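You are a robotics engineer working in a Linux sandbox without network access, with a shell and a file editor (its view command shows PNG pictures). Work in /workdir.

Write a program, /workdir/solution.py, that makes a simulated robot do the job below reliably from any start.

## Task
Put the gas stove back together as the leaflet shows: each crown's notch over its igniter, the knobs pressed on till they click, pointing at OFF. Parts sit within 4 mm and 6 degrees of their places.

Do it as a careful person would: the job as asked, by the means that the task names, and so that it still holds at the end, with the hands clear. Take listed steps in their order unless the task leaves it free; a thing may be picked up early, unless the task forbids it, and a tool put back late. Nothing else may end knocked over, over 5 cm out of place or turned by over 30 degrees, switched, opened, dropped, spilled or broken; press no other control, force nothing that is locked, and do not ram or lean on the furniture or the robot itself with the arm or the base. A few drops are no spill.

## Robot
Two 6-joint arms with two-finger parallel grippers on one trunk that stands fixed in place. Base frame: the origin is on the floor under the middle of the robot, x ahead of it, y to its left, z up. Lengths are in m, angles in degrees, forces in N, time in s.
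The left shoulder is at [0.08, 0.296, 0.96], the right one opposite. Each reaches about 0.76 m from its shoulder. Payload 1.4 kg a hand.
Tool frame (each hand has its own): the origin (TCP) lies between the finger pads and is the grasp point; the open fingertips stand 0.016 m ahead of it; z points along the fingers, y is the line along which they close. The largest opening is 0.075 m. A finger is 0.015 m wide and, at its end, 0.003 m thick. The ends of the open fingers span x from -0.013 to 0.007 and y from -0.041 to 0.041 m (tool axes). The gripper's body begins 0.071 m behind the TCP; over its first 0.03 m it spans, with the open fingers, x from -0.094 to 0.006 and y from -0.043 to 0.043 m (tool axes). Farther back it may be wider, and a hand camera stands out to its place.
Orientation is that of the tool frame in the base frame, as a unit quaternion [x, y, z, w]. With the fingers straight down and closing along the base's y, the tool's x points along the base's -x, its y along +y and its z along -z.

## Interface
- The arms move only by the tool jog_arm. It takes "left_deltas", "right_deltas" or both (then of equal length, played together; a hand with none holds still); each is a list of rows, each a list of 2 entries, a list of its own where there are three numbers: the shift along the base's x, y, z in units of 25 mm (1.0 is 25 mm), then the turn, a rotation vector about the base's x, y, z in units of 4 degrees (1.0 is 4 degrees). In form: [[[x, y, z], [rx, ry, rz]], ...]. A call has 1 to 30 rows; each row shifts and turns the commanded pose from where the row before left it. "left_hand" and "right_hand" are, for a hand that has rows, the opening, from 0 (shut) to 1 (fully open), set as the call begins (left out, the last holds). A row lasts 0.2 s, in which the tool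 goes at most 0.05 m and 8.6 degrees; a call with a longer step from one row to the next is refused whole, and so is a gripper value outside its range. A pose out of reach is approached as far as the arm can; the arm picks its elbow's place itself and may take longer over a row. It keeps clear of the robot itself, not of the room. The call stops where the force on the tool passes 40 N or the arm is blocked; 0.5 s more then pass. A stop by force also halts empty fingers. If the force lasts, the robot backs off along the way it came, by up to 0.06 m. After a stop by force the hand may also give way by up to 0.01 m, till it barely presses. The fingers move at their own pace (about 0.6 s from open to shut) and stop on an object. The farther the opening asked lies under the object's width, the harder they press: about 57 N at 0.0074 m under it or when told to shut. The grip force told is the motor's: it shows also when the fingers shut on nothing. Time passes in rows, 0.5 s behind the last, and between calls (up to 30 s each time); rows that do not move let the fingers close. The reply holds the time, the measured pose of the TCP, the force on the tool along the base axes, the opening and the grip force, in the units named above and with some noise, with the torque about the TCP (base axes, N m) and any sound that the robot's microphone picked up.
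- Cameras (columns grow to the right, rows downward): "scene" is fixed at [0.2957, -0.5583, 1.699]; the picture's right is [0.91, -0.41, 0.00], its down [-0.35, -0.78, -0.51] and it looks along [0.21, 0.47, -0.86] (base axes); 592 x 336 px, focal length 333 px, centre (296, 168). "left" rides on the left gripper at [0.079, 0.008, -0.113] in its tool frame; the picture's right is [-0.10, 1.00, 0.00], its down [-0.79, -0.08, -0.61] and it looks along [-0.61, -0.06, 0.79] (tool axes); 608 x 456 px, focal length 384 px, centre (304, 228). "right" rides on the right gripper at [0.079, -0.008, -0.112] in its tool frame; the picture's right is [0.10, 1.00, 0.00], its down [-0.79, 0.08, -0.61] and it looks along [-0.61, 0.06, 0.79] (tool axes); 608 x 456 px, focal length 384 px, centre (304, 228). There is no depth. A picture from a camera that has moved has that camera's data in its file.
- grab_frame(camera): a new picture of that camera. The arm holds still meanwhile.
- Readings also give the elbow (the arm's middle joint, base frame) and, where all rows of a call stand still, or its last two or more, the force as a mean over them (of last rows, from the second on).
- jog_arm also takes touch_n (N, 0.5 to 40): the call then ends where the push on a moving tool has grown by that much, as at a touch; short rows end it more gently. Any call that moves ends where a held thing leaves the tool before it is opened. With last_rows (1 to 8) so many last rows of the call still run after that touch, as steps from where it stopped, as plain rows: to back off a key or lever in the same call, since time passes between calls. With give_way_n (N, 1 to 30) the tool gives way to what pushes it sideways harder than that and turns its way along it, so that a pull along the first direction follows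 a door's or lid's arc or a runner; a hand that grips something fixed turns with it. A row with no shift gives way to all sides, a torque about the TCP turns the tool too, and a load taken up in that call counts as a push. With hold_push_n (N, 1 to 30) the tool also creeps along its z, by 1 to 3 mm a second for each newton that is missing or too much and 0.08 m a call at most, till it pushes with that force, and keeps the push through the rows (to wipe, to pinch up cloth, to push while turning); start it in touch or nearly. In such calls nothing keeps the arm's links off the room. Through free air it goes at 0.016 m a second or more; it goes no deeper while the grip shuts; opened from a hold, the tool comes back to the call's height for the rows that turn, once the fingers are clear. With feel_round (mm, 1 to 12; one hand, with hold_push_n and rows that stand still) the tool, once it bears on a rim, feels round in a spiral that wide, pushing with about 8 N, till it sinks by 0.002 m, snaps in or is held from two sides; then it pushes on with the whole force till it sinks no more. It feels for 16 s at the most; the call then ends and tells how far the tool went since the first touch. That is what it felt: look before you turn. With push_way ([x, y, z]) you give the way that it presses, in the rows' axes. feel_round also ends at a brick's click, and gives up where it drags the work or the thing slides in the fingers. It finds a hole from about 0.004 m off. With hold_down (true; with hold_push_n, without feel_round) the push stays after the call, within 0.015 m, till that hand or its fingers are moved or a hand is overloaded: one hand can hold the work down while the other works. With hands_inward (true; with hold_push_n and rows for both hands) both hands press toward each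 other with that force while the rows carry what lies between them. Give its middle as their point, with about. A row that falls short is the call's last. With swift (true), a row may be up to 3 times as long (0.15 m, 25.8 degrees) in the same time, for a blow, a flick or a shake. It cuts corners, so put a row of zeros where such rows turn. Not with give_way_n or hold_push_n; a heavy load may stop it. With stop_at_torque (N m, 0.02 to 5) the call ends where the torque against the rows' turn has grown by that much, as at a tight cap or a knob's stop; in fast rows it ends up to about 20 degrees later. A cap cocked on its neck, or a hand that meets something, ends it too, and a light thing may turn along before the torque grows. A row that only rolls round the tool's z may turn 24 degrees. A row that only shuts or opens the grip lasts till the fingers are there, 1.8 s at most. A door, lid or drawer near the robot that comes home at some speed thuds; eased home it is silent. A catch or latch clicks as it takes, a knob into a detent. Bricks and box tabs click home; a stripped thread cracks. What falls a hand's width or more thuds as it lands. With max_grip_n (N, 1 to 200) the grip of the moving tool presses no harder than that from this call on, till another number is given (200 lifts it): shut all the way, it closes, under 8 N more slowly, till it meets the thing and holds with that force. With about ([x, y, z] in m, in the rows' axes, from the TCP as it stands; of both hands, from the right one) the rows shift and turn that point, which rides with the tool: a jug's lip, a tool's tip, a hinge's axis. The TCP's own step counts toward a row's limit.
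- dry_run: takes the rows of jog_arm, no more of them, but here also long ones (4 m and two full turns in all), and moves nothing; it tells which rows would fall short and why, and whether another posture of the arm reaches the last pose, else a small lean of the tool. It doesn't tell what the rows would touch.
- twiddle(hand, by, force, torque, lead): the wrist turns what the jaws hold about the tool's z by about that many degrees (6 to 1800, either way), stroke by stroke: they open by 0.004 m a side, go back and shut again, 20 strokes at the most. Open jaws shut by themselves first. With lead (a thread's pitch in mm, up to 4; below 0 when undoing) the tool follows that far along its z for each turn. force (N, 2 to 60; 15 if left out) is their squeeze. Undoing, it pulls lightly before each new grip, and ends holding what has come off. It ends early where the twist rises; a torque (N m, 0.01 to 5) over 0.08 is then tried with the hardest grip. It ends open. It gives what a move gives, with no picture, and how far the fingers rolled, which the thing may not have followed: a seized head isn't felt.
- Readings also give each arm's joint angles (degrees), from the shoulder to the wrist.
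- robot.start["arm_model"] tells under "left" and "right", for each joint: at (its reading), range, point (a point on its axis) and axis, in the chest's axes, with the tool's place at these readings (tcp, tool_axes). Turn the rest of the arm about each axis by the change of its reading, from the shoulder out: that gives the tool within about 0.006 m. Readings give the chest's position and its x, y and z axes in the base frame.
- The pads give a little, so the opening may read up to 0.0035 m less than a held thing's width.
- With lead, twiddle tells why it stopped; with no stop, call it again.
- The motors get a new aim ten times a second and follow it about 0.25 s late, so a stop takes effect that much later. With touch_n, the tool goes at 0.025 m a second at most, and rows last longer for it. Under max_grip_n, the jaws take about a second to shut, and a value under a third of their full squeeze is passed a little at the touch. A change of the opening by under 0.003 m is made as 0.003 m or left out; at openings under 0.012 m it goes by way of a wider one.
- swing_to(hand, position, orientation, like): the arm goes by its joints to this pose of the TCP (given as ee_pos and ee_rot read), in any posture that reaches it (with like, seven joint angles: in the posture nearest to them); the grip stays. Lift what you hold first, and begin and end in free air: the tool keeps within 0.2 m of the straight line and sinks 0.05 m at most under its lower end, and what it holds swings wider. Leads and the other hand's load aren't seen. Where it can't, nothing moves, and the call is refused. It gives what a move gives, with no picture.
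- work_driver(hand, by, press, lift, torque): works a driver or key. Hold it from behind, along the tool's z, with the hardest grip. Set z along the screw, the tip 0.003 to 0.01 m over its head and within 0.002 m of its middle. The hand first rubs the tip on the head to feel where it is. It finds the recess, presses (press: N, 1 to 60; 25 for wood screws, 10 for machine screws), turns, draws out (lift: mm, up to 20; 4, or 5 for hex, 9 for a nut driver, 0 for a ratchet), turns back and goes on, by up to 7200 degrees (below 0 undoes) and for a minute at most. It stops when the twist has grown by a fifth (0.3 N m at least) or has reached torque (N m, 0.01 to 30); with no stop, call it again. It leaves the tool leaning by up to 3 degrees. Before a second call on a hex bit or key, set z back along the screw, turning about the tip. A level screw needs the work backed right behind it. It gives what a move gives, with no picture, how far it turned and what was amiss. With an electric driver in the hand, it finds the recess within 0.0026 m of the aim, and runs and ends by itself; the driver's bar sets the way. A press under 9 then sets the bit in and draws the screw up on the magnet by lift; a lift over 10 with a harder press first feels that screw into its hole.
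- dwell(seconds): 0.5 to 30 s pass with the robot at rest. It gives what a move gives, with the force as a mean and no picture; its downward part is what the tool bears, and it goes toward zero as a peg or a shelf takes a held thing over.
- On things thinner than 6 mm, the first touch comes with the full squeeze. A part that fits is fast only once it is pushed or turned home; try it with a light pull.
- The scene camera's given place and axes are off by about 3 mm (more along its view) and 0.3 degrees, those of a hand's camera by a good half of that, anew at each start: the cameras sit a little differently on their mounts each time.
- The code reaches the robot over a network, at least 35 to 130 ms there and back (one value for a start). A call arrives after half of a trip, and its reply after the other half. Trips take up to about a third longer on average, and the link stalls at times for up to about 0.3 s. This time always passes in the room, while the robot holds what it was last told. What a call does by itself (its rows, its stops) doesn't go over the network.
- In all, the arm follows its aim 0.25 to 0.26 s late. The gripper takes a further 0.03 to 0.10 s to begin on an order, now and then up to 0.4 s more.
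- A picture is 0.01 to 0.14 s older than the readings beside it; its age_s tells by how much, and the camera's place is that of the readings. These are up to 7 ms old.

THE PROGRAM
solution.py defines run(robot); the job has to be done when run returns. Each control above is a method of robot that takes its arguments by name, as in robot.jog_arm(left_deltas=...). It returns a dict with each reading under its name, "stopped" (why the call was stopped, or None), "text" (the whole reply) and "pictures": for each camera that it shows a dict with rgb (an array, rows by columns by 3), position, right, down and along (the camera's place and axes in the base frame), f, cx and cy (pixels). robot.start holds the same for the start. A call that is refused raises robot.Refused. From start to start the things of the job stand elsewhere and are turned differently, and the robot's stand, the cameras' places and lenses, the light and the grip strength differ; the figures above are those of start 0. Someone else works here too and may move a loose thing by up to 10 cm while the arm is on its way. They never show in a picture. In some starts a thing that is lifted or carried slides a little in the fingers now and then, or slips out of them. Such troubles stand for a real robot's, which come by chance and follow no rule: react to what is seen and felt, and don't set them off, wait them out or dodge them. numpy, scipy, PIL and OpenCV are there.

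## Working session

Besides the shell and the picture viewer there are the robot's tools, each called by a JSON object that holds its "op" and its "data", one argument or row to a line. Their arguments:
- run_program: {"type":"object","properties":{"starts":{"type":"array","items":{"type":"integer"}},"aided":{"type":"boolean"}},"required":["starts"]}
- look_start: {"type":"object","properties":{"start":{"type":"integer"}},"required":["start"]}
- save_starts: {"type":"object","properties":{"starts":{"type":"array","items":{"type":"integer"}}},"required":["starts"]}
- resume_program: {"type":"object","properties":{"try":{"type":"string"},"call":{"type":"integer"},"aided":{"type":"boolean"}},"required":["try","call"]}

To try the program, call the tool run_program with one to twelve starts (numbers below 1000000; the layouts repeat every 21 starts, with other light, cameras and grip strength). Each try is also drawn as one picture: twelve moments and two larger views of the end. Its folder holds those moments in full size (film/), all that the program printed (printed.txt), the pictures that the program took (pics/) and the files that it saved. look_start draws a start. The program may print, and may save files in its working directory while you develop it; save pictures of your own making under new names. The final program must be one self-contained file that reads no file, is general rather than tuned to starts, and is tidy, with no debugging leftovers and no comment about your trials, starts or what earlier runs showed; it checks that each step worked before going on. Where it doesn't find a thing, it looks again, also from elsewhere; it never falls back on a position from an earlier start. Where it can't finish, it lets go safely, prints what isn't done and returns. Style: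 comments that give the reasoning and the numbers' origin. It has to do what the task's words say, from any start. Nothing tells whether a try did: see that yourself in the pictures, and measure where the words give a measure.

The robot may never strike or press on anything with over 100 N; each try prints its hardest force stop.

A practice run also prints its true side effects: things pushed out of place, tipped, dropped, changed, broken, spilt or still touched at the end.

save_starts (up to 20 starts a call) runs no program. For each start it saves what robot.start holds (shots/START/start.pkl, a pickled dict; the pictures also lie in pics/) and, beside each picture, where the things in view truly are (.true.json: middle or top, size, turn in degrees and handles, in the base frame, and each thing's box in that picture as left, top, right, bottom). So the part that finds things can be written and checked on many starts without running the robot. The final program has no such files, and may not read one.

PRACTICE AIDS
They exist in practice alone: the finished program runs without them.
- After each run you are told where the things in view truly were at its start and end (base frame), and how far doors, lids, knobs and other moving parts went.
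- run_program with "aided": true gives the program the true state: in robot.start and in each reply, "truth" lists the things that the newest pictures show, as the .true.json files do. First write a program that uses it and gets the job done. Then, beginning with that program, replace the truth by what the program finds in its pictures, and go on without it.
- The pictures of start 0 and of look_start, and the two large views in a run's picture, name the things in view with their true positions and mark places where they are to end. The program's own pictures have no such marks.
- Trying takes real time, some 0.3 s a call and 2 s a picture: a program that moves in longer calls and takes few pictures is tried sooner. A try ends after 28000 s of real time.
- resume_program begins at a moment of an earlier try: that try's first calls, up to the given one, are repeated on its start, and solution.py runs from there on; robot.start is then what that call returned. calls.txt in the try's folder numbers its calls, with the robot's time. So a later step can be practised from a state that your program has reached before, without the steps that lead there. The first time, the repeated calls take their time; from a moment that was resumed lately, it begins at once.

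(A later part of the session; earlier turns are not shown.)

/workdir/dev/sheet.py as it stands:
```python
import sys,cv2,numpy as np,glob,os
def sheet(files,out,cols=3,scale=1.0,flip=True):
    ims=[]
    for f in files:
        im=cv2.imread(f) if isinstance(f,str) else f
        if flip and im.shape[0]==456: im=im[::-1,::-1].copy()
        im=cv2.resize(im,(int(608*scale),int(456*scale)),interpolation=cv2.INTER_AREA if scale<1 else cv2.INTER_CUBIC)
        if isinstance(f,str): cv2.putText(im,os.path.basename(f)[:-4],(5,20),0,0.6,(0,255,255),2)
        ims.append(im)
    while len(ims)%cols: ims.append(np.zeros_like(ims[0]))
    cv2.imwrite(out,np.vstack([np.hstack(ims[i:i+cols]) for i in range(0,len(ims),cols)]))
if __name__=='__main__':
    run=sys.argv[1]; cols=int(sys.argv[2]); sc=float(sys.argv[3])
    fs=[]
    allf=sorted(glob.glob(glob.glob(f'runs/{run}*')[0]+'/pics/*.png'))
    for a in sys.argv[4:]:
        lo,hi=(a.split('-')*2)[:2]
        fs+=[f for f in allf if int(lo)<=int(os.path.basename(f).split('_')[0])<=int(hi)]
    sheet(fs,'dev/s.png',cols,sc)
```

```bash
cd /workdir; sed -n 260,520p src/g_job.py; cat dev/drop2.py; cat dev/trace.py; cat dev/tail.py
```

```text
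        """Updates a part's pose from a close picture, if it is about there or at one of the guesses.

        Returns the fit's share, or 0 if it does not show so.
        """
        kind, slider, fits = part.kind, Slider(view, 30), []
        for k, T in enumerate(inv(view.camera) @ T for T in (part.T, *guesses)):
            # Its shadow below and the glare on its top run alongside its outline, so try other heights too.
            starts = [slider.best(kind, T)[1], *T @ shift(z=sigma[Z] * (np.zeros(1) if k else np.arange(-2, 3)))]
            fits += [Fit(view, kind, T, sigma, (6, 4, 2.5, 2), start, axes) for start in starts]
        fit = max(fits, key=lambda fit: fit.share)
        # Against the light, glare and shadow can swallow over half of a cap's outline.
        if fit.share <= max(least, 0.36 if proper(kind) in CAPS else 0.42):
            return 0
        # Seen from under 25 degrees, a gleam on a knob's ridge looks like its pointer.
        if kind in CROWNS or kind is KNOB and unit(inv(fit.T)[:3, 3])[Z] > 0.42:
            degrees, clarity = find_mark(view, kind, fit.T)
            if clarity > 0.3 and abs(wrap(degrees)) > 20:
                return 0
        part.T = view.camera @ fit.T
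        return fit.share

    def check(self, part, column):
        """Looks at a part that was let go on the stove; if it sits right, counts it as seated and returns True."""
        kind, seat, misses = part.kind, self.seat(part.kind, column), []
        for aside in (0, 35, -35):
            view = self.look_at(seat[:3, 3], max(0.17, 0.13 + 1.5 * kind.radius), aside)
            if view is None:
                continue
            fix = self.correction(view, part)
            if kind is SUPPORT:
                stove = inv(view.camera) @ fix @ self.stove
                view.cover_parts(self.seated.values(), 3)
                view.cover_solids(STOVE.brims(column, inv(stove)[:3, 3]), stove, 3)
            seen = Part(kind, fix @ part.T)
            lowered = fix @ level(*part.T[:2, 3], seat[Z, 3], yaw_of(part.T))
            if not self.refit(view, seen, spread(2, (2, 2, 4)), [lowered]):
                continue
            part.T = inv(fix) @ seen.T
            off = inv(seat) @ part.T
            # One camera tells distance worst, so a miss along its line of sight counts less.
            sight = unit((inv(seat) @ view.camera)[:3, 3])
            turned = 0 if kind in CAPS else wrap(yaw_of(off), kind.period)
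            misses.append(np.r_[off[:3, 3] - 0.4 * (off[:3, 3] @ sight) * sight, np.degrees(off[:2, Z]), turned])
            miss = np.mean(misses, 0)
            # The task allows 4 mm and 6 degrees; the rest is kept for the error of this measure, and
            # for what a cap may turn its crown. A support with one side on the well's brim is tilted
            # by 2.5 degrees. For a knob, the click has told that it is home; only its turn is in question.
            mm, tilt, degrees = {SUPPORT: (3, 1.8, 4), KNOB: (7, 6, 4)}.get(kind, (3, 3.5, 3))
            if norm(miss[:3]) < mm * MM and norm(miss[3:5]) < tilt and abs(miss[5]) < degrees:
                self.loose = [other for other in self.loose if other is not part]
                self.seated[kind, column] = part
                return True
        return False

    # ------------------------------------------------------------ handling

    def pick(self, part, move):
        """Grips a part and lifts it clear; returns a picture of it in the hand."""
        arm, kind = move.arm, part.kind
        self.hover(arm, shift(z=HOVER) @ part.T @ move.approach, move.opening)
        # If it was missed here before and then found here again, it is only hard to see from this side.
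        if not (self.refit(arm.look(), part, spread((3.5, 3.5, 3), (0.5, 0.5, 3)))
                or any(part.apart(missed) < 8 * MM for missed in self.missed)):
            self.missed.append(Part(kind, part.T))
            raise Upset("is not where it was")
        arm.lower(shift(z=2 * MM) @ part.T @ move.approach)
        self.refit(arm.look(), part, spread(1, (0.5, 0.5, 1.5)))
        if not -max(4 * MM, kind.tip[1] / 3) < arm.lower(part.T @ move.approach) < 2 * MM:
            raise Upset("could not be reached")
        part.T = part.T @ move.approach @ inv(move.grip)
        arm.source, arm.held = arm.pose, inv(arm.pose) @ part.T
        arm.held[Y, 3] = 0  # the fingers centre it
        arm.set_fingers(0)
        part.merit /= 4  # any new sighting will be worth more
        if not -PADS_GIVE < arm.gap - kind.width < 2.5 * MM:
            raise Upset("was not gripped")
        arm.load = part
        self.spots.append(part.T)
        # Taking up its weight first keeps the hand from dragging it as it rises.
        if arm.exert((0, 0, kind.weight)):
            arm.rise(HOVER + 5 * MM)
        return self.sight_load(arm)

    def let_go(self, arm, kind):
        """Sheds the weight, opens and rises. A cap is just let fall: pushed down, it would turn its crown."""
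        load, arm.load = arm.load, None
        if load and kind not in CAPS:
            arm.exert((0, 0, -kind.weight))
        arm.set_fingers(max(arm.gap, opening_for(kind)))
        arm.rise(HOVER + 12 * MM)

    def sight_load(self, arm):
        """Takes a picture and finds the part in the hand, where it may have slid or swung."""
        part, view = arm.load, arm.look()
        share = self.refit(view, part, spread((1, 0.7, 1), (1.5, 3, 1.5)), axes=arm.held)
        if share < 0.6:
            swung = [arm.pose @ turn(Y, degrees) @ arm.held for degrees in (-30, -20, -10, 10, 20, 30)]
            self.refit(view, part, spread((4, 0.7, 4), (1.5, 6, 1.5)), swung, arm.held, max(share, 0.3) + 0.08)
        arm.held = inv(arm.pose) @ part.T
        return view

    def set_down(self, arm, spot):
        """Sets the load on the table, to be taken anew."""
        part = arm.load
        self.hover(arm, shift(z=HOVER) @ spot @ inv(arm.held))
        self.sight_load(arm)
        # The table's height is known to a few millimetres, so go on till it bears the part.
        arm.lower(shift(z=-12 * MM) @ spot @ inv(arm.held))
        self.let_go(arm, part.kind)
        part.T = upright(part.T, self.table)

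    def tip_back(self, arm, target):
        """Holds an overturned part on edge just over the table, and lets it topple onto its foot."""
        self.hover(arm, shift(z=HOVER) @ target @ inv(arm.held))
        arm.lower(target @ inv(arm.held))
        arm.load = None
        arm.set_fingers(OPEN)
        arm.rise(HOVER + 12 * MM)

    def put_back(self, arm, kind):
        """Frees the hand; a part that it still holds goes back to where it was taken."""
        try:
            if arm.load:
                self.travel(arm, shift(z=HOVER) @ arm.source)
                arm.lower(shift(z=-12 * MM) @ arm.source)
        except Upset as reason:
            print(f"The {kind.name} {reason}.")
        self.let_go(arm, kind)

    def insert(self, arm, seat):
        """Brings the load over its seat, aims by the picture, lowers it in and lets go.

        Returns False if a knob has not clicked.
        """
        part, kind, clicks, fix = arm.load, arm.load.kind, arm.clicks, np.eye(4)
        outward = turn(Z, arm.azimuth(seat[:3, 3]))
        # Parts go down till the seat bears them, but a cap stops just short of its crown.
        bottom = shift(z=1.5 * MM if kind in CAPS else -5 * MM)
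        for nudge in self.NUDGES:
            if arm.slack(seat @ inv(arm.held)) < 0:
                raise Upset("has slid too far in the hand")
            nudge = shift(*apply(outward, (*nudge, 0)))
            self.hover(arm, shift(z=kind.entry + 18 * MM) @ seat @ inv(arm.held))
            for height in (9 * MM, 4 * MM):
                fix = self.correction(self.sight_load(arm), part, fix)
                goal = nudge @ fix @ seat @ inv(arm.held)
                if arm.lower(shift(z=kind.entry + height) @ goal) > 8 * MM:
                    raise Upset("meets something over its seat")
            arm.lower(bottom @ goal, force=5 if kind is KNOB else 2)
            # This low the part hides most of the stove, so only the part is sighted anew.
            self.sight_load(arm)
            if (inv(fix) @ part.T)[Z, 3] - seat[Z, 3] < 0.7 * kind.entry:
                break
        else:
            raise Upset("does not go in")
        if kind is KNOB:
            # A push fit takes 5 to 25 N.
            for newtons in (14, 20, 25, 30):
                if arm.clicks == clicks:
                    arm.press(newtons)
            if arm.force[Z] > 4:
                arm.relax()
        self.let_go(arm, kind)
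        part.T = inv(fix) @ part.T
        return kind is not KNOB or arm.clicks > clicks

    def mount(self, kind, column):
        """Brings a part of this kind to its seat, and starts over with it where that goes wrong."""
        part = None
        for _ in range(10):
            seat = self.seat(kind, column)
            part = part or self.choose(kind, seat)
            move = self.plan(part, seat)
            if not np.isfinite(move.cost):
                raise GiveUp(f"the {kind.name} is out of reach")
            try:
                view = self.pick(part, move)
                if part.kind in CAPS and view.shows_stub(inv(view.camera) @ part.T):
                    print(f"The {kind.name} is upside down.")
                    self.put_back(move.arm, kind)
                    part.kind, part.T = overturned(kind)[0], part.T @ shift(z=kind.under)
                    continue
                if part.kind in OVERTURNED:
                    (self.tip_back if move.final else self.set_down)(move.arm, move.target)
                    part = self.find_fallen(part)
                    continue
                if not move.final:
                    self.set_down(move.arm, move.target)
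                    part = self.inspect(part) or self.find_fallen(part)
                    continue
                if self.insert(move.arm, move.target) and self.check(part, column):
                    return
                print(f"The {kind.name} does not sit right.")
            except Upset as reason:
                print(f"The {kind.name} {reason}.")
                self.put_back(move.arm, part.kind)
            self.follow_stove()
            part = self.find_fallen(part)
            # It may lie right after all, though a knob will not have clicked by itself.
            near = part and part.kind is kind and norm(part.T[:3, 3] - seat[:3, 3]) < 6 * MM
            if near and kind is not KNOB and self.check(part, column):
                return
        raise GiveUp(f"the {kind.name} could not be put in place")

    def secure(self, kind, column):
        """Looks again at a part that others were carried past, and mounts it anew if it was knocked aside."""
        part = self.seated.pop((kind, column))
        self.loose.append(part)
        if not self.check(part, column):
            print(f"The {kind.name} has left its place.")
            self.mount(kind, column)

    def withdraw(self):
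        """Frees both hands and draws them back, some 0.3 m clear of the stove."""
        for arm in self.arms:
            if arm.load:
                self.put_back(arm, arm.load.kind)
        if self.stove is not None:
            for arm in sorted(self.arms, key=lambda arm: arm in self.parked):
                self.steer(arm, hand_pose((0.31, 0.25 * arm.side, 1.06), -38 * arm.side, 20))


def run(robot):
    job = Job(robot)
    steps = CROWNS, CAPS, [SUPPORT] * 3, [KNOB] * 3  # the leaflet's order
    try:
        job.find_stove()
        for kinds in steps:
            # The middle comes last, as either arm can serve it.
            for column in (0, 2, 1):
                job.mount(kinds[column], column)
            if KNOB not in kinds:  # knobs hold fast
                for column in (0, 2):
                    job.secure(kinds[column], column)
        print("The stove is put together.")
    except (GiveUp, robot.Refused) as reason:
        missing = [f"{kinds[column].name} ({place})"
                   for kinds in steps for column, place in enumerate(("left", "middle", "right"))
                   if (kinds[column], column) not in job.seated]
        print(f"Stopped: {reason}. Not put on: {', '.join(missing)}.")
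    job.withdraw()

# ---- dev: lets parts fall during a carry and flips crowns, to exercise the turn-over; supports are carried without drops
import random as _rnd
_DROP={'when':None,'left':0,'flip':False}
def _truth(kind):
    kind=proper(kind); key='support' if kind is SUPPORT else 'knob' if kind is KNOB else kind.name.replace(' ',' burner ')
    return [([round(c*1000) for c in t['centre']],t['yaw'],'tilt',t['tilt']) for t in (LOG.truth or []) if key in t['name']]
_mount1=Job.mount
def _mount(job,kind,column):
    _DROP['left']=0 if kind in CROWNS or kind is SUPPORT else 1
    _DROP['flip']=kind in CROWNS and _rnd.random()<.6
    if kind in CAPS and (CROWNS[column],column) not in job.seated: return
    try: _mount1(job,kind,column)
    except GiveUp as r: print('GAVE UP',r); say('!! GAVE UP',r)
Job.mount=_mount
_choose1=Job.choose
def _choose(job,kind,goal):
    part=_choose1(job,kind,goal)
    if _DROP['flip']:
        _DROP['flip']=False; say('  FLIP',kind.name); part.kind=overturned(kind)[0]; part.T=part.T@shift(z=kind.under)
    return part
Job.choose=_choose
_secure1=Job.secure
Job.secure=lambda job,kind,column: (kind,column) in job.seated and _secure1(job,kind,column)
_pick1=Job.pick
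def _pick(job,part,m):
    _DROP['when']='travel' if _DROP['left'] and m.final else None
    return _pick1(job,part,m)
Job.pick=_pick
_play1=Arm.play
def _play2(arm,path,opening=None,rest=1,**o):
    if arm.load and _DROP['when'] and len(path)>18:
        _DROP['when']=None; _DROP['left']-=1; path=np.array(path); k=_rnd.randint(int(.25*len(path)),int(.55*len(path)))
        _play1(arm,path[:k+1],rest=0); load,arm.load=arm.load,None
        say('  DROP',load.kind.name,k,len(path),_f(load.T))
        _play1(arm,path[k:k+3],min(OPEN,load.kind.width+.01),rest=0); load.T=arm.pose@arm.held
        _play1(arm,[arm.reading],0,rest=4)
        raise Upset('was dropped')
    return _play1(arm,path,opening,rest,**o)
Arm.play=_play2
_wrap(Job,'find_fallen',lambda r,b,job,part:say('   as','overturned %.0f'%tilt_of(part.kind.own_pose) if part.kind in OVERTURNED else 'upright','truth',_truth(part.kind)))
_wrap(Job,'tip_back',None,lambda job,arm,target:say('TIP',_f(target),'q',arm.joints(target@inv(arm.held)).round()))
_wrap(View,'shows_stub',lambda r,b,v,T:say('  stub',r,'el %.0f'%np.degrees(np.arcsin(unit(inv(T)[:3,3])[2]))))

# ---- dev trace
_TXT=[]
def say(*a):
    _TXT.append('[%d] '%(len(LOG.log)-1)+' '.join(str(x) for x in a))
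def _f(T): return '(%.1f %.1f %.1f | %.1f %.1f %.1f)'%(*(T[:3,3]*1000),*np.degrees(to_twist(T)[3:]))
def _wrap(cls,name,after=None,before=None):
    f=getattr(cls,name)
    def g(*a,**k):
        b=before(*a,**k) if before else None
        r=f(*a,**k)
        if after: after(r,b,*a,**k)
        return r
    setattr(cls,name,g)
def _state(job):
    LOG.notes.append(('cal',job.stove,{A.name:(A.errors.copy(),A.mount) for A in job.arms},len(LOG.log)-1))
_wrap(Job,'find_stove',lambda r,b,job:(_state(job),say('stove',_f(job.stove),[(p.kind.name[:9],round(p.merit,2)) for p in job.loose],len(job.loose))))
_wrap(Job,'secure',None,lambda job,kind,column:say('== secure',kind.name,column))
_wrap(Job,'mount',None,lambda job,kind,column:say('== mount',kind.name,column))
def _pick_b(job,part,m): _INS['n']=0; say('pick',m.arm.name,'lean %.0f'%np.degrees(np.arccos(-m.grip[2,2])),_f(part.T),'clarity %.2f cost %.0f'%(part.clarity,m.cost),'askew %.0f'%yaw_of(m.approach@inv(m.grip)),'q',m.arm.joints(part.T@m.approach).round())
_wrap(Job,'pick',lambda r,b,job,part,m:say('picked',_f(m.grip@m.arm.held),'gap',m.arm.gap),_pick_b)
_LASTFIT=[]
_wrap(Fit,'__init__',lambda r,b,f,view,model,T,*a,**k:(_LASTFIT.append(f),_LASTFIT.__delitem__(slice(0,-12))))
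_wrap(Arm,'look',lambda v,b,arm:setattr(v,'i',len(LOG.log)-1))
def _refit(r,T0,job,view,part,*a,**k):
    sh=r or max(f.share for f in _LASTFIT[-2:]); say('  refit',bool(r),'%.2f'%sh,_f(inv(T0)@part.T)); LOG.notes.append(('fit',view.i,part.kind.name,inv(view.camera)@T0,inv(view.camera)@part.T,sh))
_wrap(Job,'refit',_refit,lambda job,view,part,*a,**k:part.T)
_INS={}
def _sin(r,b,job,view,load,last=None):
    f=max(_LASTFIT[-4:],key=lambda f:f.share); P=level(*load.T[:3,3],yaw_of(job.stove))
    say('  stove %.2f %d'%(f.share,f.seen),_f(inv(P)@r@P)); LOG.notes.append(('fit',view.i,'stove',inv(view.camera)@job.stove,f.T,f.share))
    if last is not None: _INS['fix']=r; _INS['n']+=1; _aim(view.arm)
_wrap(Job,'correction',_sin)
def _sl(r,b,job,arm):
    if _INS.get('n')==2: _INS['n']=0; _aim(arm)
_wrap(Job,'sight_load',_sl)
def _low(r,b,arm,T,**k):
    P=shift(*T[:3,3]); say('  lower %.1f'%(r*1000),'calls',len(LOG.log)-1-b,_f(inv(P)@arm.pose@inv(T)@P),'F',arm.force)
_wrap(Arm,'lower',_low,lambda *a,**k:len(LOG.log)-1)
def _play(r,b,arm,*a,**k):
    if not r and not arm.reply['stopped']: say('  !! reach')
    if 'heard' in arm.reply: say('  heard',arm.reply['heard'],'F',arm.force)
_wrap(Arm,'note',lambda r,b,arm,reply:reply.get('stopped') and say('  !! stop',reply['stopped'][:70]))
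_wrap(Arm,'play',_play)
_wrap(Job,'check',lambda r,b,job,part,c:say('check',part.kind.name,r,_f(inv(job.seat(part.kind,c))@part.T),'aimed',_f(inv(job.seat(part.kind,c))@b)),lambda job,part,c:part.T)
_wrap(Job,'find_fallen',lambda r,b,job,part:say('fallen',part.kind.name,_f(b),'->',r and _f(r.T)),lambda job,part:part.T)
_wrap(Job,'put_back',None,lambda job,arm,kind:say('put back',bool(arm.load)))
_wrap(Arm,'relax',lambda r,b,arm:say('  relaxed F',arm.force))
_ff=fit_any_way_up
def fit_any_way_up(view,kind,*a):
    r=_ff(view,kind,*a); say('  fallen fit %.2f %.2f clar %.2f'%(r.share,r.in_view,r.clarity),'over %.0f'%tilt_of(r.kind.own_pose) if r.kind in OVERTURNED else '',_f(view.camera@r.T)); LOG.notes.append(('fit',view.i,kind.name,r.T,r.T,r.share)); return r
def _aim(arm):
    r=_INS['fix']@_INS['seat']; H=turn(Z,yaw_of(arm.pose@turn(Y,180))); P=shift(*r[:3,3])@H; say('  aim: part off',_f(inv(P)@arm.load.T@inv(r)@P))
_wrap(Job,'insert',None,lambda job,arm,seat:_INS.update(n=0,seat=seat) or say('insert q',arm.joints(seat@inv(arm.held)).round()))
_wrap(Job,'set_down',None,lambda job,arm,spot:say('set down',_f(spot)))
_wrap(Arm,'press',lambda r,b,arm,n:say('  press',n,'F',arm.force,_f(inv(shift(*b[:3,3]))@arm.pose@inv(b)@shift(*b[:3,3]))),lambda arm,n:arm.pose)
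_wrap(Arm,'rise',lambda r,b,arm,n:say('  rise',_f(inv(shift(*b[:3,3]))@arm.pose@inv(b)@shift(*b[:3,3]))),lambda arm,n:arm.pose)
_run0=run
def run(robot):
    try: _run0(robot)
    finally: open('trace.txt','w').write('\n'.join(_TXT)+'\n')


# ---- dev harness
import pickle as _pk, traceback as _tb
class _Log:
    def __init__(s,r): s._r=r; s.start=r.start; s.Refused=r.Refused; s.log=[('start',{},s._thin(r.start))]; s.notes=[]; s.truth=r.start.get('truth')
    def _thin(s,r):
        r=dict(r)
        if r.get('pictures'): r['pictures']={c:{k:v for k,v in p.items() if k!='rgb'} for c,p in r['pictures'].items()}
        return r
    def __getattr__(s,n):
        def f(**k):
            r=getattr(s._r,n)(**k); s.log.append((n,k,s._thin(r))); s.truth=r.get('truth',s.truth); return r
        return f
_run=run
def run(robot):
    global LOG
    LOG=_Log(robot)
    try: _run(LOG)
    except Exception: print(_tb.format_exc())
    finally:
        _pk.dump(LOG.log,open('log.pkl','wb')); _pk.dump(LOG.notes,open('notes.pkl','wb'))
```

```bash
cd /workdir; cp -r src dev/src_027; cat dev/lib.py; cat dev/d9.py; cat dev/d4.py; cat dev/d8.py; ls runs | tail -20
```

```text
import glob,pickle,json,sys,os,time
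_src=''.join(open(f).read() for f in sorted(glob.glob('/workdir/src/[a-y]_*.py')))
exec(compile(_src,'all.py','exec'))
np.set_printoptions(linewidth=200,suppress=True)
sys.path.insert(0,'/workdir/dev')
from sheet import sheet
class Fake:
    def __init__(s,start): s.start=start
def load(run):
    run=glob.glob(f'/workdir/runs/{run}*')[0]
    L=pickle.load(open(run+'/log.pkl','rb'))
    files=sorted(glob.glob(run+'/pics/*.png'),key=lambda f:int(os.path.basename(f).split('_')[0])); it=iter([f for f in files if not os.path.basename(f).startswith('000_')])
    for i,(n,a,r) in enumerate(L):
        for c,p in (r.get('pictures') or {}).items():
            if 'rgb' not in p: p['file']=next(it,None) if i else f'{run}/pics/000_{c}.png'
    return L
def pic(p):
    if 'rgb' in p: return p
    return dict(p,rgb=cv2.imread(p['file'])[:,:,::-1])
def views(run):
    L=load(run); st=dict(L[0][2]); st['pictures']={c:pic(p) for c,p in st['pictures'].items()}
    rb=Fake(st); arms={h:Arm(rb,h) for h in('left','right')}; out=[]
    for i,(n,a,r) in enumerate(L):
        if 'left_ee_pos' in r:
            for A in arms.values(): A.note(r)
        if n=='grab_frame' and a['camera']!='scene':
            h=a['camera']; v=View(pic(r["pictures"][h]),arms[h]); v.i=i; v.truth=r.get('truth'); out.append(v)
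    return L,arms,out
def draw(v,fits,mask=False,gamma=1):
    im=(255*(v.rgb[:,:,::-1]/255)**gamma).astype(np.uint8).copy()
    if mask: im[v.mask>0]=im[v.mask>0]//2+np.uint8([60,0,0])
    for r in fits:
        if r is None or not r.seen: continue
        for p,g in zip(v.project(apply(r.T,r.points)),r.good): cv2.circle(im,tuple((p*16).round().astype(int).tolist()),12,(0,255,0) if g else (0,0,255),-1,cv2.LINE_AA,4)
    return im
def zoom(v,r,size=360,gamma=0.6,pad=1.25,label=None,T=None,model=None):
    if T is None and not r.seen: return np.zeros((size,size,3),np.uint8)
    if T is None: T,P,good=r.T,r.points,r.good
    else: P=model.edges(inv(T)[:3,3])[:,:3]; good=np.ones(len(P),bool)
    uv=v.project(apply(T,P)); c=(uv.min(0)+uv.max(0))/2; w=np.ptp(uv,axis=0).max()*pad+6; k=size/w
    M=np.array([[-k,0,size/2+k*c[0]],[0,-k,size/2+k*c[1]]])
    im=cv2.warpAffine((255*(v.rgb[:,:,::-1]/255)**gamma).astype(np.uint8),M,(size,size),flags=cv2.INTER_CUBIC)
    for p,g in zip(uv@M[:,:2].T+M[:,2],good): cv2.circle(im,tuple((p*16).round().astype(int).tolist()),18,(0,255,0) if g else (0,0,255),-1,cv2.LINE_AA,4)
    if label: cv2.putText(im,label,(4,16),0,0.5,(0,255,255),1)
    return im
def grid(ims,cols,out='/workdir/dev/s.png'):
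    ims=list(ims)
    while len(ims)%cols: ims.append(np.zeros_like(ims[0]))
    cv2.imwrite(out,np.vstack([np.hstack(ims[i:i+cols]) for i in range(0,len(ims),cols)]))
def true_stove(truth):
    t=[t for t in truth if t['name']=='gas stove'][0]
    return level(*t['centre'][:2],0.796,t['yaw'])@shift(y=-0.0125)
def all_truth(s):
    th=[]
    for c in ['scene','left','right']:
        for t in json.load(open(f'/workdir/shots/{s%21}/pics/000_{c}.true.json'))['things']:
            if not any(t['centre']==u['centre'] for u in th): th.append(t)
    return th
def kind_of(name):
    if 'support' in name: return SUPPORT
    if 'knob' in name: return KNOB
    for k in KINDS:
        if k.name==name.replace(' burner',''): return k
def true_part(t): return level(*t['centre'][:2],t['foot_top_z'][0],t['yaw'])
def track(L,A):
    """(index, commanded pose, read pose) for each jog of this arm"""
    A.note(L[0][2]); C=A.reading.copy(); out=[]
    for i,(n,a,r) in enumerate(L):
        if n=='jog_arm' and A.name+'_deltas' in a:
            for d,w in a[A.name+'_deltas']:
                C=pose(Rotation.from_rotvec(np.array(w)*4,degrees=True)*Rotation.from_matrix(C[:3,:3]),C[:3,3]+np.array(d)*0.025)
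            A.note(r); out.append((i,C,A.reading))
    return out
def refine(items,D,keys,rounds=4,reaches=(6,4,2.5,2),prior=3.0):
    """items: (view, model, T0, sigma); refines the dims D[keys] (mm)"""
    D0=dict(D)
    for it in range(rounds):
        H=np.eye(len(keys))/prior**2; g=np.array([D0[k]-D[k] for k in keys])/prior**2; F=[]
        for v,m,T0,sig in items:
            f=Fit(v,m,T0,sig,reaches); F.append(f)
            if f.share<0.45: continue
            def res(T):
                E=m.edges(inv(T)[:3,3]); uv,n=v.trace(T,E)
                d=norm(f.points[:,None]-E[None,:,:3],axis=2)*1000+3*(1-np.abs(f.normals@n.T)); j=d.argmin(1)
                return ((f.targets-uv[j])*n[j]).sum(1)*np.sign((f.normals*n[j]).sum(1))
            r=res(f.T); Jp=np.array([(r-res(f.T@from_twist(e*h)))/h for e,h in zip(np.eye(6),[2e-5]*3+[2e-4]*3)]).T; Jd=[]
            for k in keys:
                D[k]+=0.02; Jd.append((r-res(f.T))/0.02); D[k]-=0.02
            Jd=np.array(Jd).T; w=f.weight*(np.abs(Jd).max(1)<8)*(np.abs(Jp[:,:3]).max(1)<8000)*(np.abs(Jp[:,3:]).max(1)<800)
            W=np.diag(sig**-2.); A=Jp.T@(Jp*w[:,None])+W; B=Jp.T@(Jd*w[:,None]); gp=Jp.T@(w*r)+W@to_twist(inv(f.T)@T0)
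            H+=Jd.T@(Jd*w[:,None])-B.T@np.linalg.solve(A,B); g+=Jd.T@(w*r)-B.T@np.linalg.solve(A,gp)
        d=np.linalg.solve(H,g)
        for k,x in zip(keys,d): D[k]+=float(np.clip(x,-1.5,1.5))
    print({k:round(D[k],2) for k in keys},'sd',np.sqrt(np.diag(inv(H))).round(2),'share',np.round(np.percentile([f.share for f in F],[0,10,50,90]),2))
    return F
def survey(run,s):
    L,arms,V=views(run); N=pickle.load(open(glob.glob(f'/workdir/runs/{run}*')[0]+'/notes.pkl','rb'))
    _,S,E,M=[n for n in N if n[0]=='cal'][-1]
    for A,e,m in zip(arms.values(),E,M): A.errors=e; A.mount=m
    W=S@inv(true_stove(all_truth(s))); TR=[(kind_of(t['name']),W@true_part(t)) for t in all_truth(s) if kind_of(t['name'])]
    idx=[n[1] for n in N if n[0]=='survey']; V=[v for v in V if v.i in idx]
    for v in V: v.unmask()
    return arms,S,TR,V
def model_of(n): return STOVE if n=='stove' else [k for k in KINDS if k.name==n][0]
def job_views(run):
    L,arms,V=views(run); N=pickle.load(open(glob.glob(f'/workdir/runs/{run}*')[0]+'/notes.pkl','rb'))
    c=[n for n in N if n[0]=='cal'][-1]
    for h,(e,m) in c[2].items(): arms[h].errors=e; arms[h].mount=m
    for v in V: v.unmask(); v.fits=[(model_of(n[2]),)+n[3:] for n in N if n[0]=='fit' and n[1]==v.i]
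    return L,arms,{v.i:v for v in V},c[1],N
def overlay(v,fits=None,scale=1,crop=None,gamma=0.7,r=14):
    im=(255*(v.rgb[:,:,::-1]/255)**gamma).astype(np.uint8); x0,y0,x1,y1=crop or (0,0,608,456)
    im=cv2.resize(im[y0:y1,x0:x1],None,fx=scale,fy=scale,interpolation=cv2.INTER_CUBIC if scale>1 else cv2.INTER_AREA)
    for m,T0,T,sh in (v.fits if fits is None else fits):
        P=apply(T,m.edges(inv(T)[:3,3])[:,:3]); P=P[P[:,2]>.01]; uv=v.project(P); uv=uv[v.clear(uv)]
        for p in (uv-[x0,y0]+.5)*scale-.5: cv2.circle(im,tuple((p*16).round().astype(int).tolist()),r,(255,0,0) if m is STOVE else (0,0,255),-1,cv2.LINE_AA,4)
    cv2.putText(im,str(v.i),(4,16),0,0.55,(0,255,0),2)
    return im
def scatter(sets,size=300,title=''):
    im=np.full((size,size,3),255,np.uint8); P=np.vstack([p for p in sets if len(p)]); lo,hi=P.min(0),P.max(0); hi=hi+1e-9
    f=lambda p:(int(20+(p[0]-lo[0])/(hi[0]-lo[0])*(size-30)),int(size-20-(p[1]-lo[1])/(hi[1]-lo[1])*(size-40)))
    cv2.line(im,f((lo[0],0)),f((hi[0],0)),(200,200,200)); cv2.line(im,f((0,lo[1])),f((0,hi[1])),(200,200,200))
    for p,c in zip(sets,[(200,120,0),(0,0,220),(0,150,0),(0,0,0),(200,0,200)]):
        for x in p: cv2.circle(im,f(x),2,c,-1)
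    cv2.putText(im,'%s x %.2f..%.2f y %.2f..%.2f'%(title,lo[0],hi[0],lo[1],hi[1]),(2,12),0,.38,(0,0,0)); return im
def jac(A,q):
    T=A.forward(q); D=A.forward(q+np.eye(6)*0.01)
    return np.c_[(D[:,:3,3]-T[:3,3]),Rotation.from_matrix(D[:,:3,:3]@T[:3,:3].T).as_rotvec()].T/np.radians(0.01)
class Dims(dict):
    """dict view (mm) on attributes: key -> list of (obj, attr) that move together"""
    def __init__(s,m): s.m=m; dict.__init__(s,{k:getattr(*v[0])*1000 for k,v in m.items()})
    def __setitem__(s,k,x):
        d=(x-s[k])/1000; dict.__setitem__(s,k,x)
        for o,a in s.m[k]: setattr(o,a,getattr(o,a)+d)
exec(open('/workdir/dev/lib.py').read())
def some(run,idx):
    L=load(run); st=dict(L[0][2]); st['pictures']={c:pic(p) for c,p in st['pictures'].items()}; rb=Fake(st); arms={h:Arm(rb,h) for h in('left','right')}
    N=pickle.load(open(glob.glob(f'/workdir/runs/{run}*')[0]+'/notes.pkl','rb')); c=[n for n in N if n[0]=='cal'][-1]
    for h,(e,m) in c[2].items(): arms[h].errors=e; arms[h].mount=m
    for i,(n,a,r) in enumerate(L):
        if 'left_ee_pos' in r:
            for A in arms.values(): A.note(r)
        if n=='grab_frame' and (idx is None or i in idx):
            h=a['camera']; v=View(pic(r['pictures'][h]),arms[h]); v.i=i; v.truth=r.get('truth'); v.S=c[1]; v.fits=[(model_of(n[2]),)+n[3:] for n in N if n[0]=='fit' and n[1]==i]; yield v
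if __name__=='__main__' and len(sys.argv)==1:
    ims=[]
    for v in some('027_start4',(333,392,394,396,480,486,471,588)):
        m,_,T,sh=v.fits[0]; m2=overturned(m)[0] if v.i in (471,588) else m
        print(v.i,'%.2f'%sh,'brass %.3f'%v.brassiness(T,m2),'el %.0f'%np.degrees(np.arcsin(unit(inv(T)[:3,3])[2]))); ims.append(zoom(v,None,200,T=T,model=m2,label=str(v.i)))
    for v in some('027_start10',(1183,1185,1187,1197,1199,1220,1222,378,380)):
        if not v.fits: continue
        m,_,T,sh=v.fits[0]; W=v.camera@T; f=fit_fallen(v,m,v.S,[level(*W[:2,3],v.S[2,3]-.057,0)],[]); print(v.i,'%.2f'%sh,'upright %.2f clar %.2f'%(f.share,f.clarity)); ims.append(zoom(v,None,200,T=f.T,model=m,label=str(v.i)))
    grid(ims,8)
exec(open('/workdir/dev/lib.py').read())
# can each overturned part be planned, wherever and however it lies?
L,arms,V,S,N=job_views(sys.argv[1]); del V
job=Job.__new__(Job); job.arms=[arms['right'],arms['left']]; job.stove=S; job.seated={}; job.spots=[]
s=int(sys.argv[1].split('start')[1]); W=S@inv(true_stove(all_truth(s))); TR=[Part(kind_of(t['name']),upright(W@true_part(t),job.table)) for t in all_truth(s) if kind_of(t['name'])]
rng=np.random.default_rng(1)
for m in [OVERTURNED[0],OVERTURNED[1],OVERTURNED[3],OVERTURNED[4]]+OVERTURNED[6:]:
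    k=m.proper; job.loose=[p for p in TR if KINDS.index(p.kind)>KINDS.index(k)]; out=[]
    for n in range(10):
        while True:
            on=n>7; T=level(*(apply(S,(rng.uniform(-.18,.18),-.045,0))[:2] if on else (rng.uniform(.35,.62),rng.uniform(-.45,.4))),S[2,3] if on else job.table,rng.uniform(0,360))
            if on or job.room().clearance(T,ring(0,0,m.radius,0,20,0)[:,:3])>.005: break
        mv=job.plan(Part(m,T),None); q=mv.arm.joints(mv.target@mv.grip).round()
        out.append('%s%.0f'%('T' if mv.final else 's',mv.cost))
        if mv.final and np.isfinite(mv.cost): last=(round(np.degrees(np.arccos(-mv.grip[2,2]))),q,round(tilt_of(mv.target@m.own_pose)),round((apply(mv.target@m.own_pose,hull_of(k))[:,2].min()-job.table)*1000))
    print(m.name,round(tilt_of(m.own_pose)),'tip',np.round(m.tip[1]*1000,1),out,'lean,q,tilt,drop',last,flush=True)
# nominal plans and carry heights on all layouts, with one run's calibration; argv: src dir, layouts
import sys
_l=open('/workdir/dev/lib.py').read().replace('/workdir/src/',sys.argv[1]+'/'); exec(_l)
run='023_start24'; L=load(run); st=dict(L[0][2]); st['pictures']={c:pic(p) for c,p in st['pictures'].items()}; rb=Fake(st); arms={h:Arm(rb,h) for h in('left','right')}
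c=[n for n in pickle.load(open(glob.glob(f'/workdir/runs/{run}*')[0]+'/notes.pkl','rb')) if n[0]=='cal'][-1]
for h,(e,m) in c[2].items(): arms[h].errors=e; arms[h].mount=m
H={}
for s in eval(sys.argv[2]):
    job=Job.__new__(Job); job.arms=[arms['right'],arms['left']]; job.stove=true_stove(all_truth(s)); job.seated={}; job.spots=[]
    job.loose=[Part(kind_of(t['name']),upright(true_part(t),job.table)) for t in all_truth(s) if kind_of(t['name'])]; out=''; t0=time.time()
    for kinds in (CROWNS,CAPS,[SUPPORT]*3,[KNOB]*3):
        for col in (0,2,1):
            k=kinds[col]; cand=[p for p in job.loose if p.kind is k]
            if not cand or (k in CAPS and (CROWNS[col],col) not in job.seated): out+=' ?'; continue
            seat=job.seat(k,col); part=min(cand,key=lambda p:job.plan(p,seat).cost); out+=' '+k.name.split()[-1][:2]
            for n in range(4):
                mv=job.plan(part,seat); A=mv.arm
                if not np.isfinite(mv.cost): out+='INF'; break
                A.load,A.held=part,inv(mv.grip); A.reading=A.reading_for(shift(z=.03)@part.T@mv.grip); A.gap=k.width
                pts=np.vstack([hand_points(A,A.gap),apply(A.held,part_points(k))]); room=job.room(part)
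                path=route(A,room,shift(z=k.entry+.018 if mv.final else HOVER)@mv.target@mv.grip,pts,.6)
                top=((A.true(path)@A.held)[:,2,3].max()-job.table)*1000; H.setdefault(k.name.split()[-1],[]).append(top)
                steps=to_twist(inv(path[:-1])@path[1:]); assert norm(steps[:,:3],axis=1).max()<.05 and np.degrees(norm(steps[:,3:],axis=1)).max()<8.6
                out+='%s%d'%('' if n==0 else '/',top)+('!' if room.clearance(A.true(path),pts).min()<.002 else '')+('R' if A.spare(path).min()<0 else '')
                A.load=None; job.spots.append(part.T); part.T=mv.target
                if mv.final: break
            job.loose.remove(part); job.seated[k,col]=part
    print(s,out,'%.0fs'%(time.time()-t0),flush=True)
print({k:np.percentile(v,[50,75,90,100]).round().tolist() for k,v in H.items()})
022_start27
022_start28
022_start30
023_start24
024_start10
024_start3
024_start7
024_start9
025_start11
025_start2
025_start5
025_start9
026_start31
026_start32
026_start33
026_start34
026_start35
027_start10
027_start2
027_start4
```

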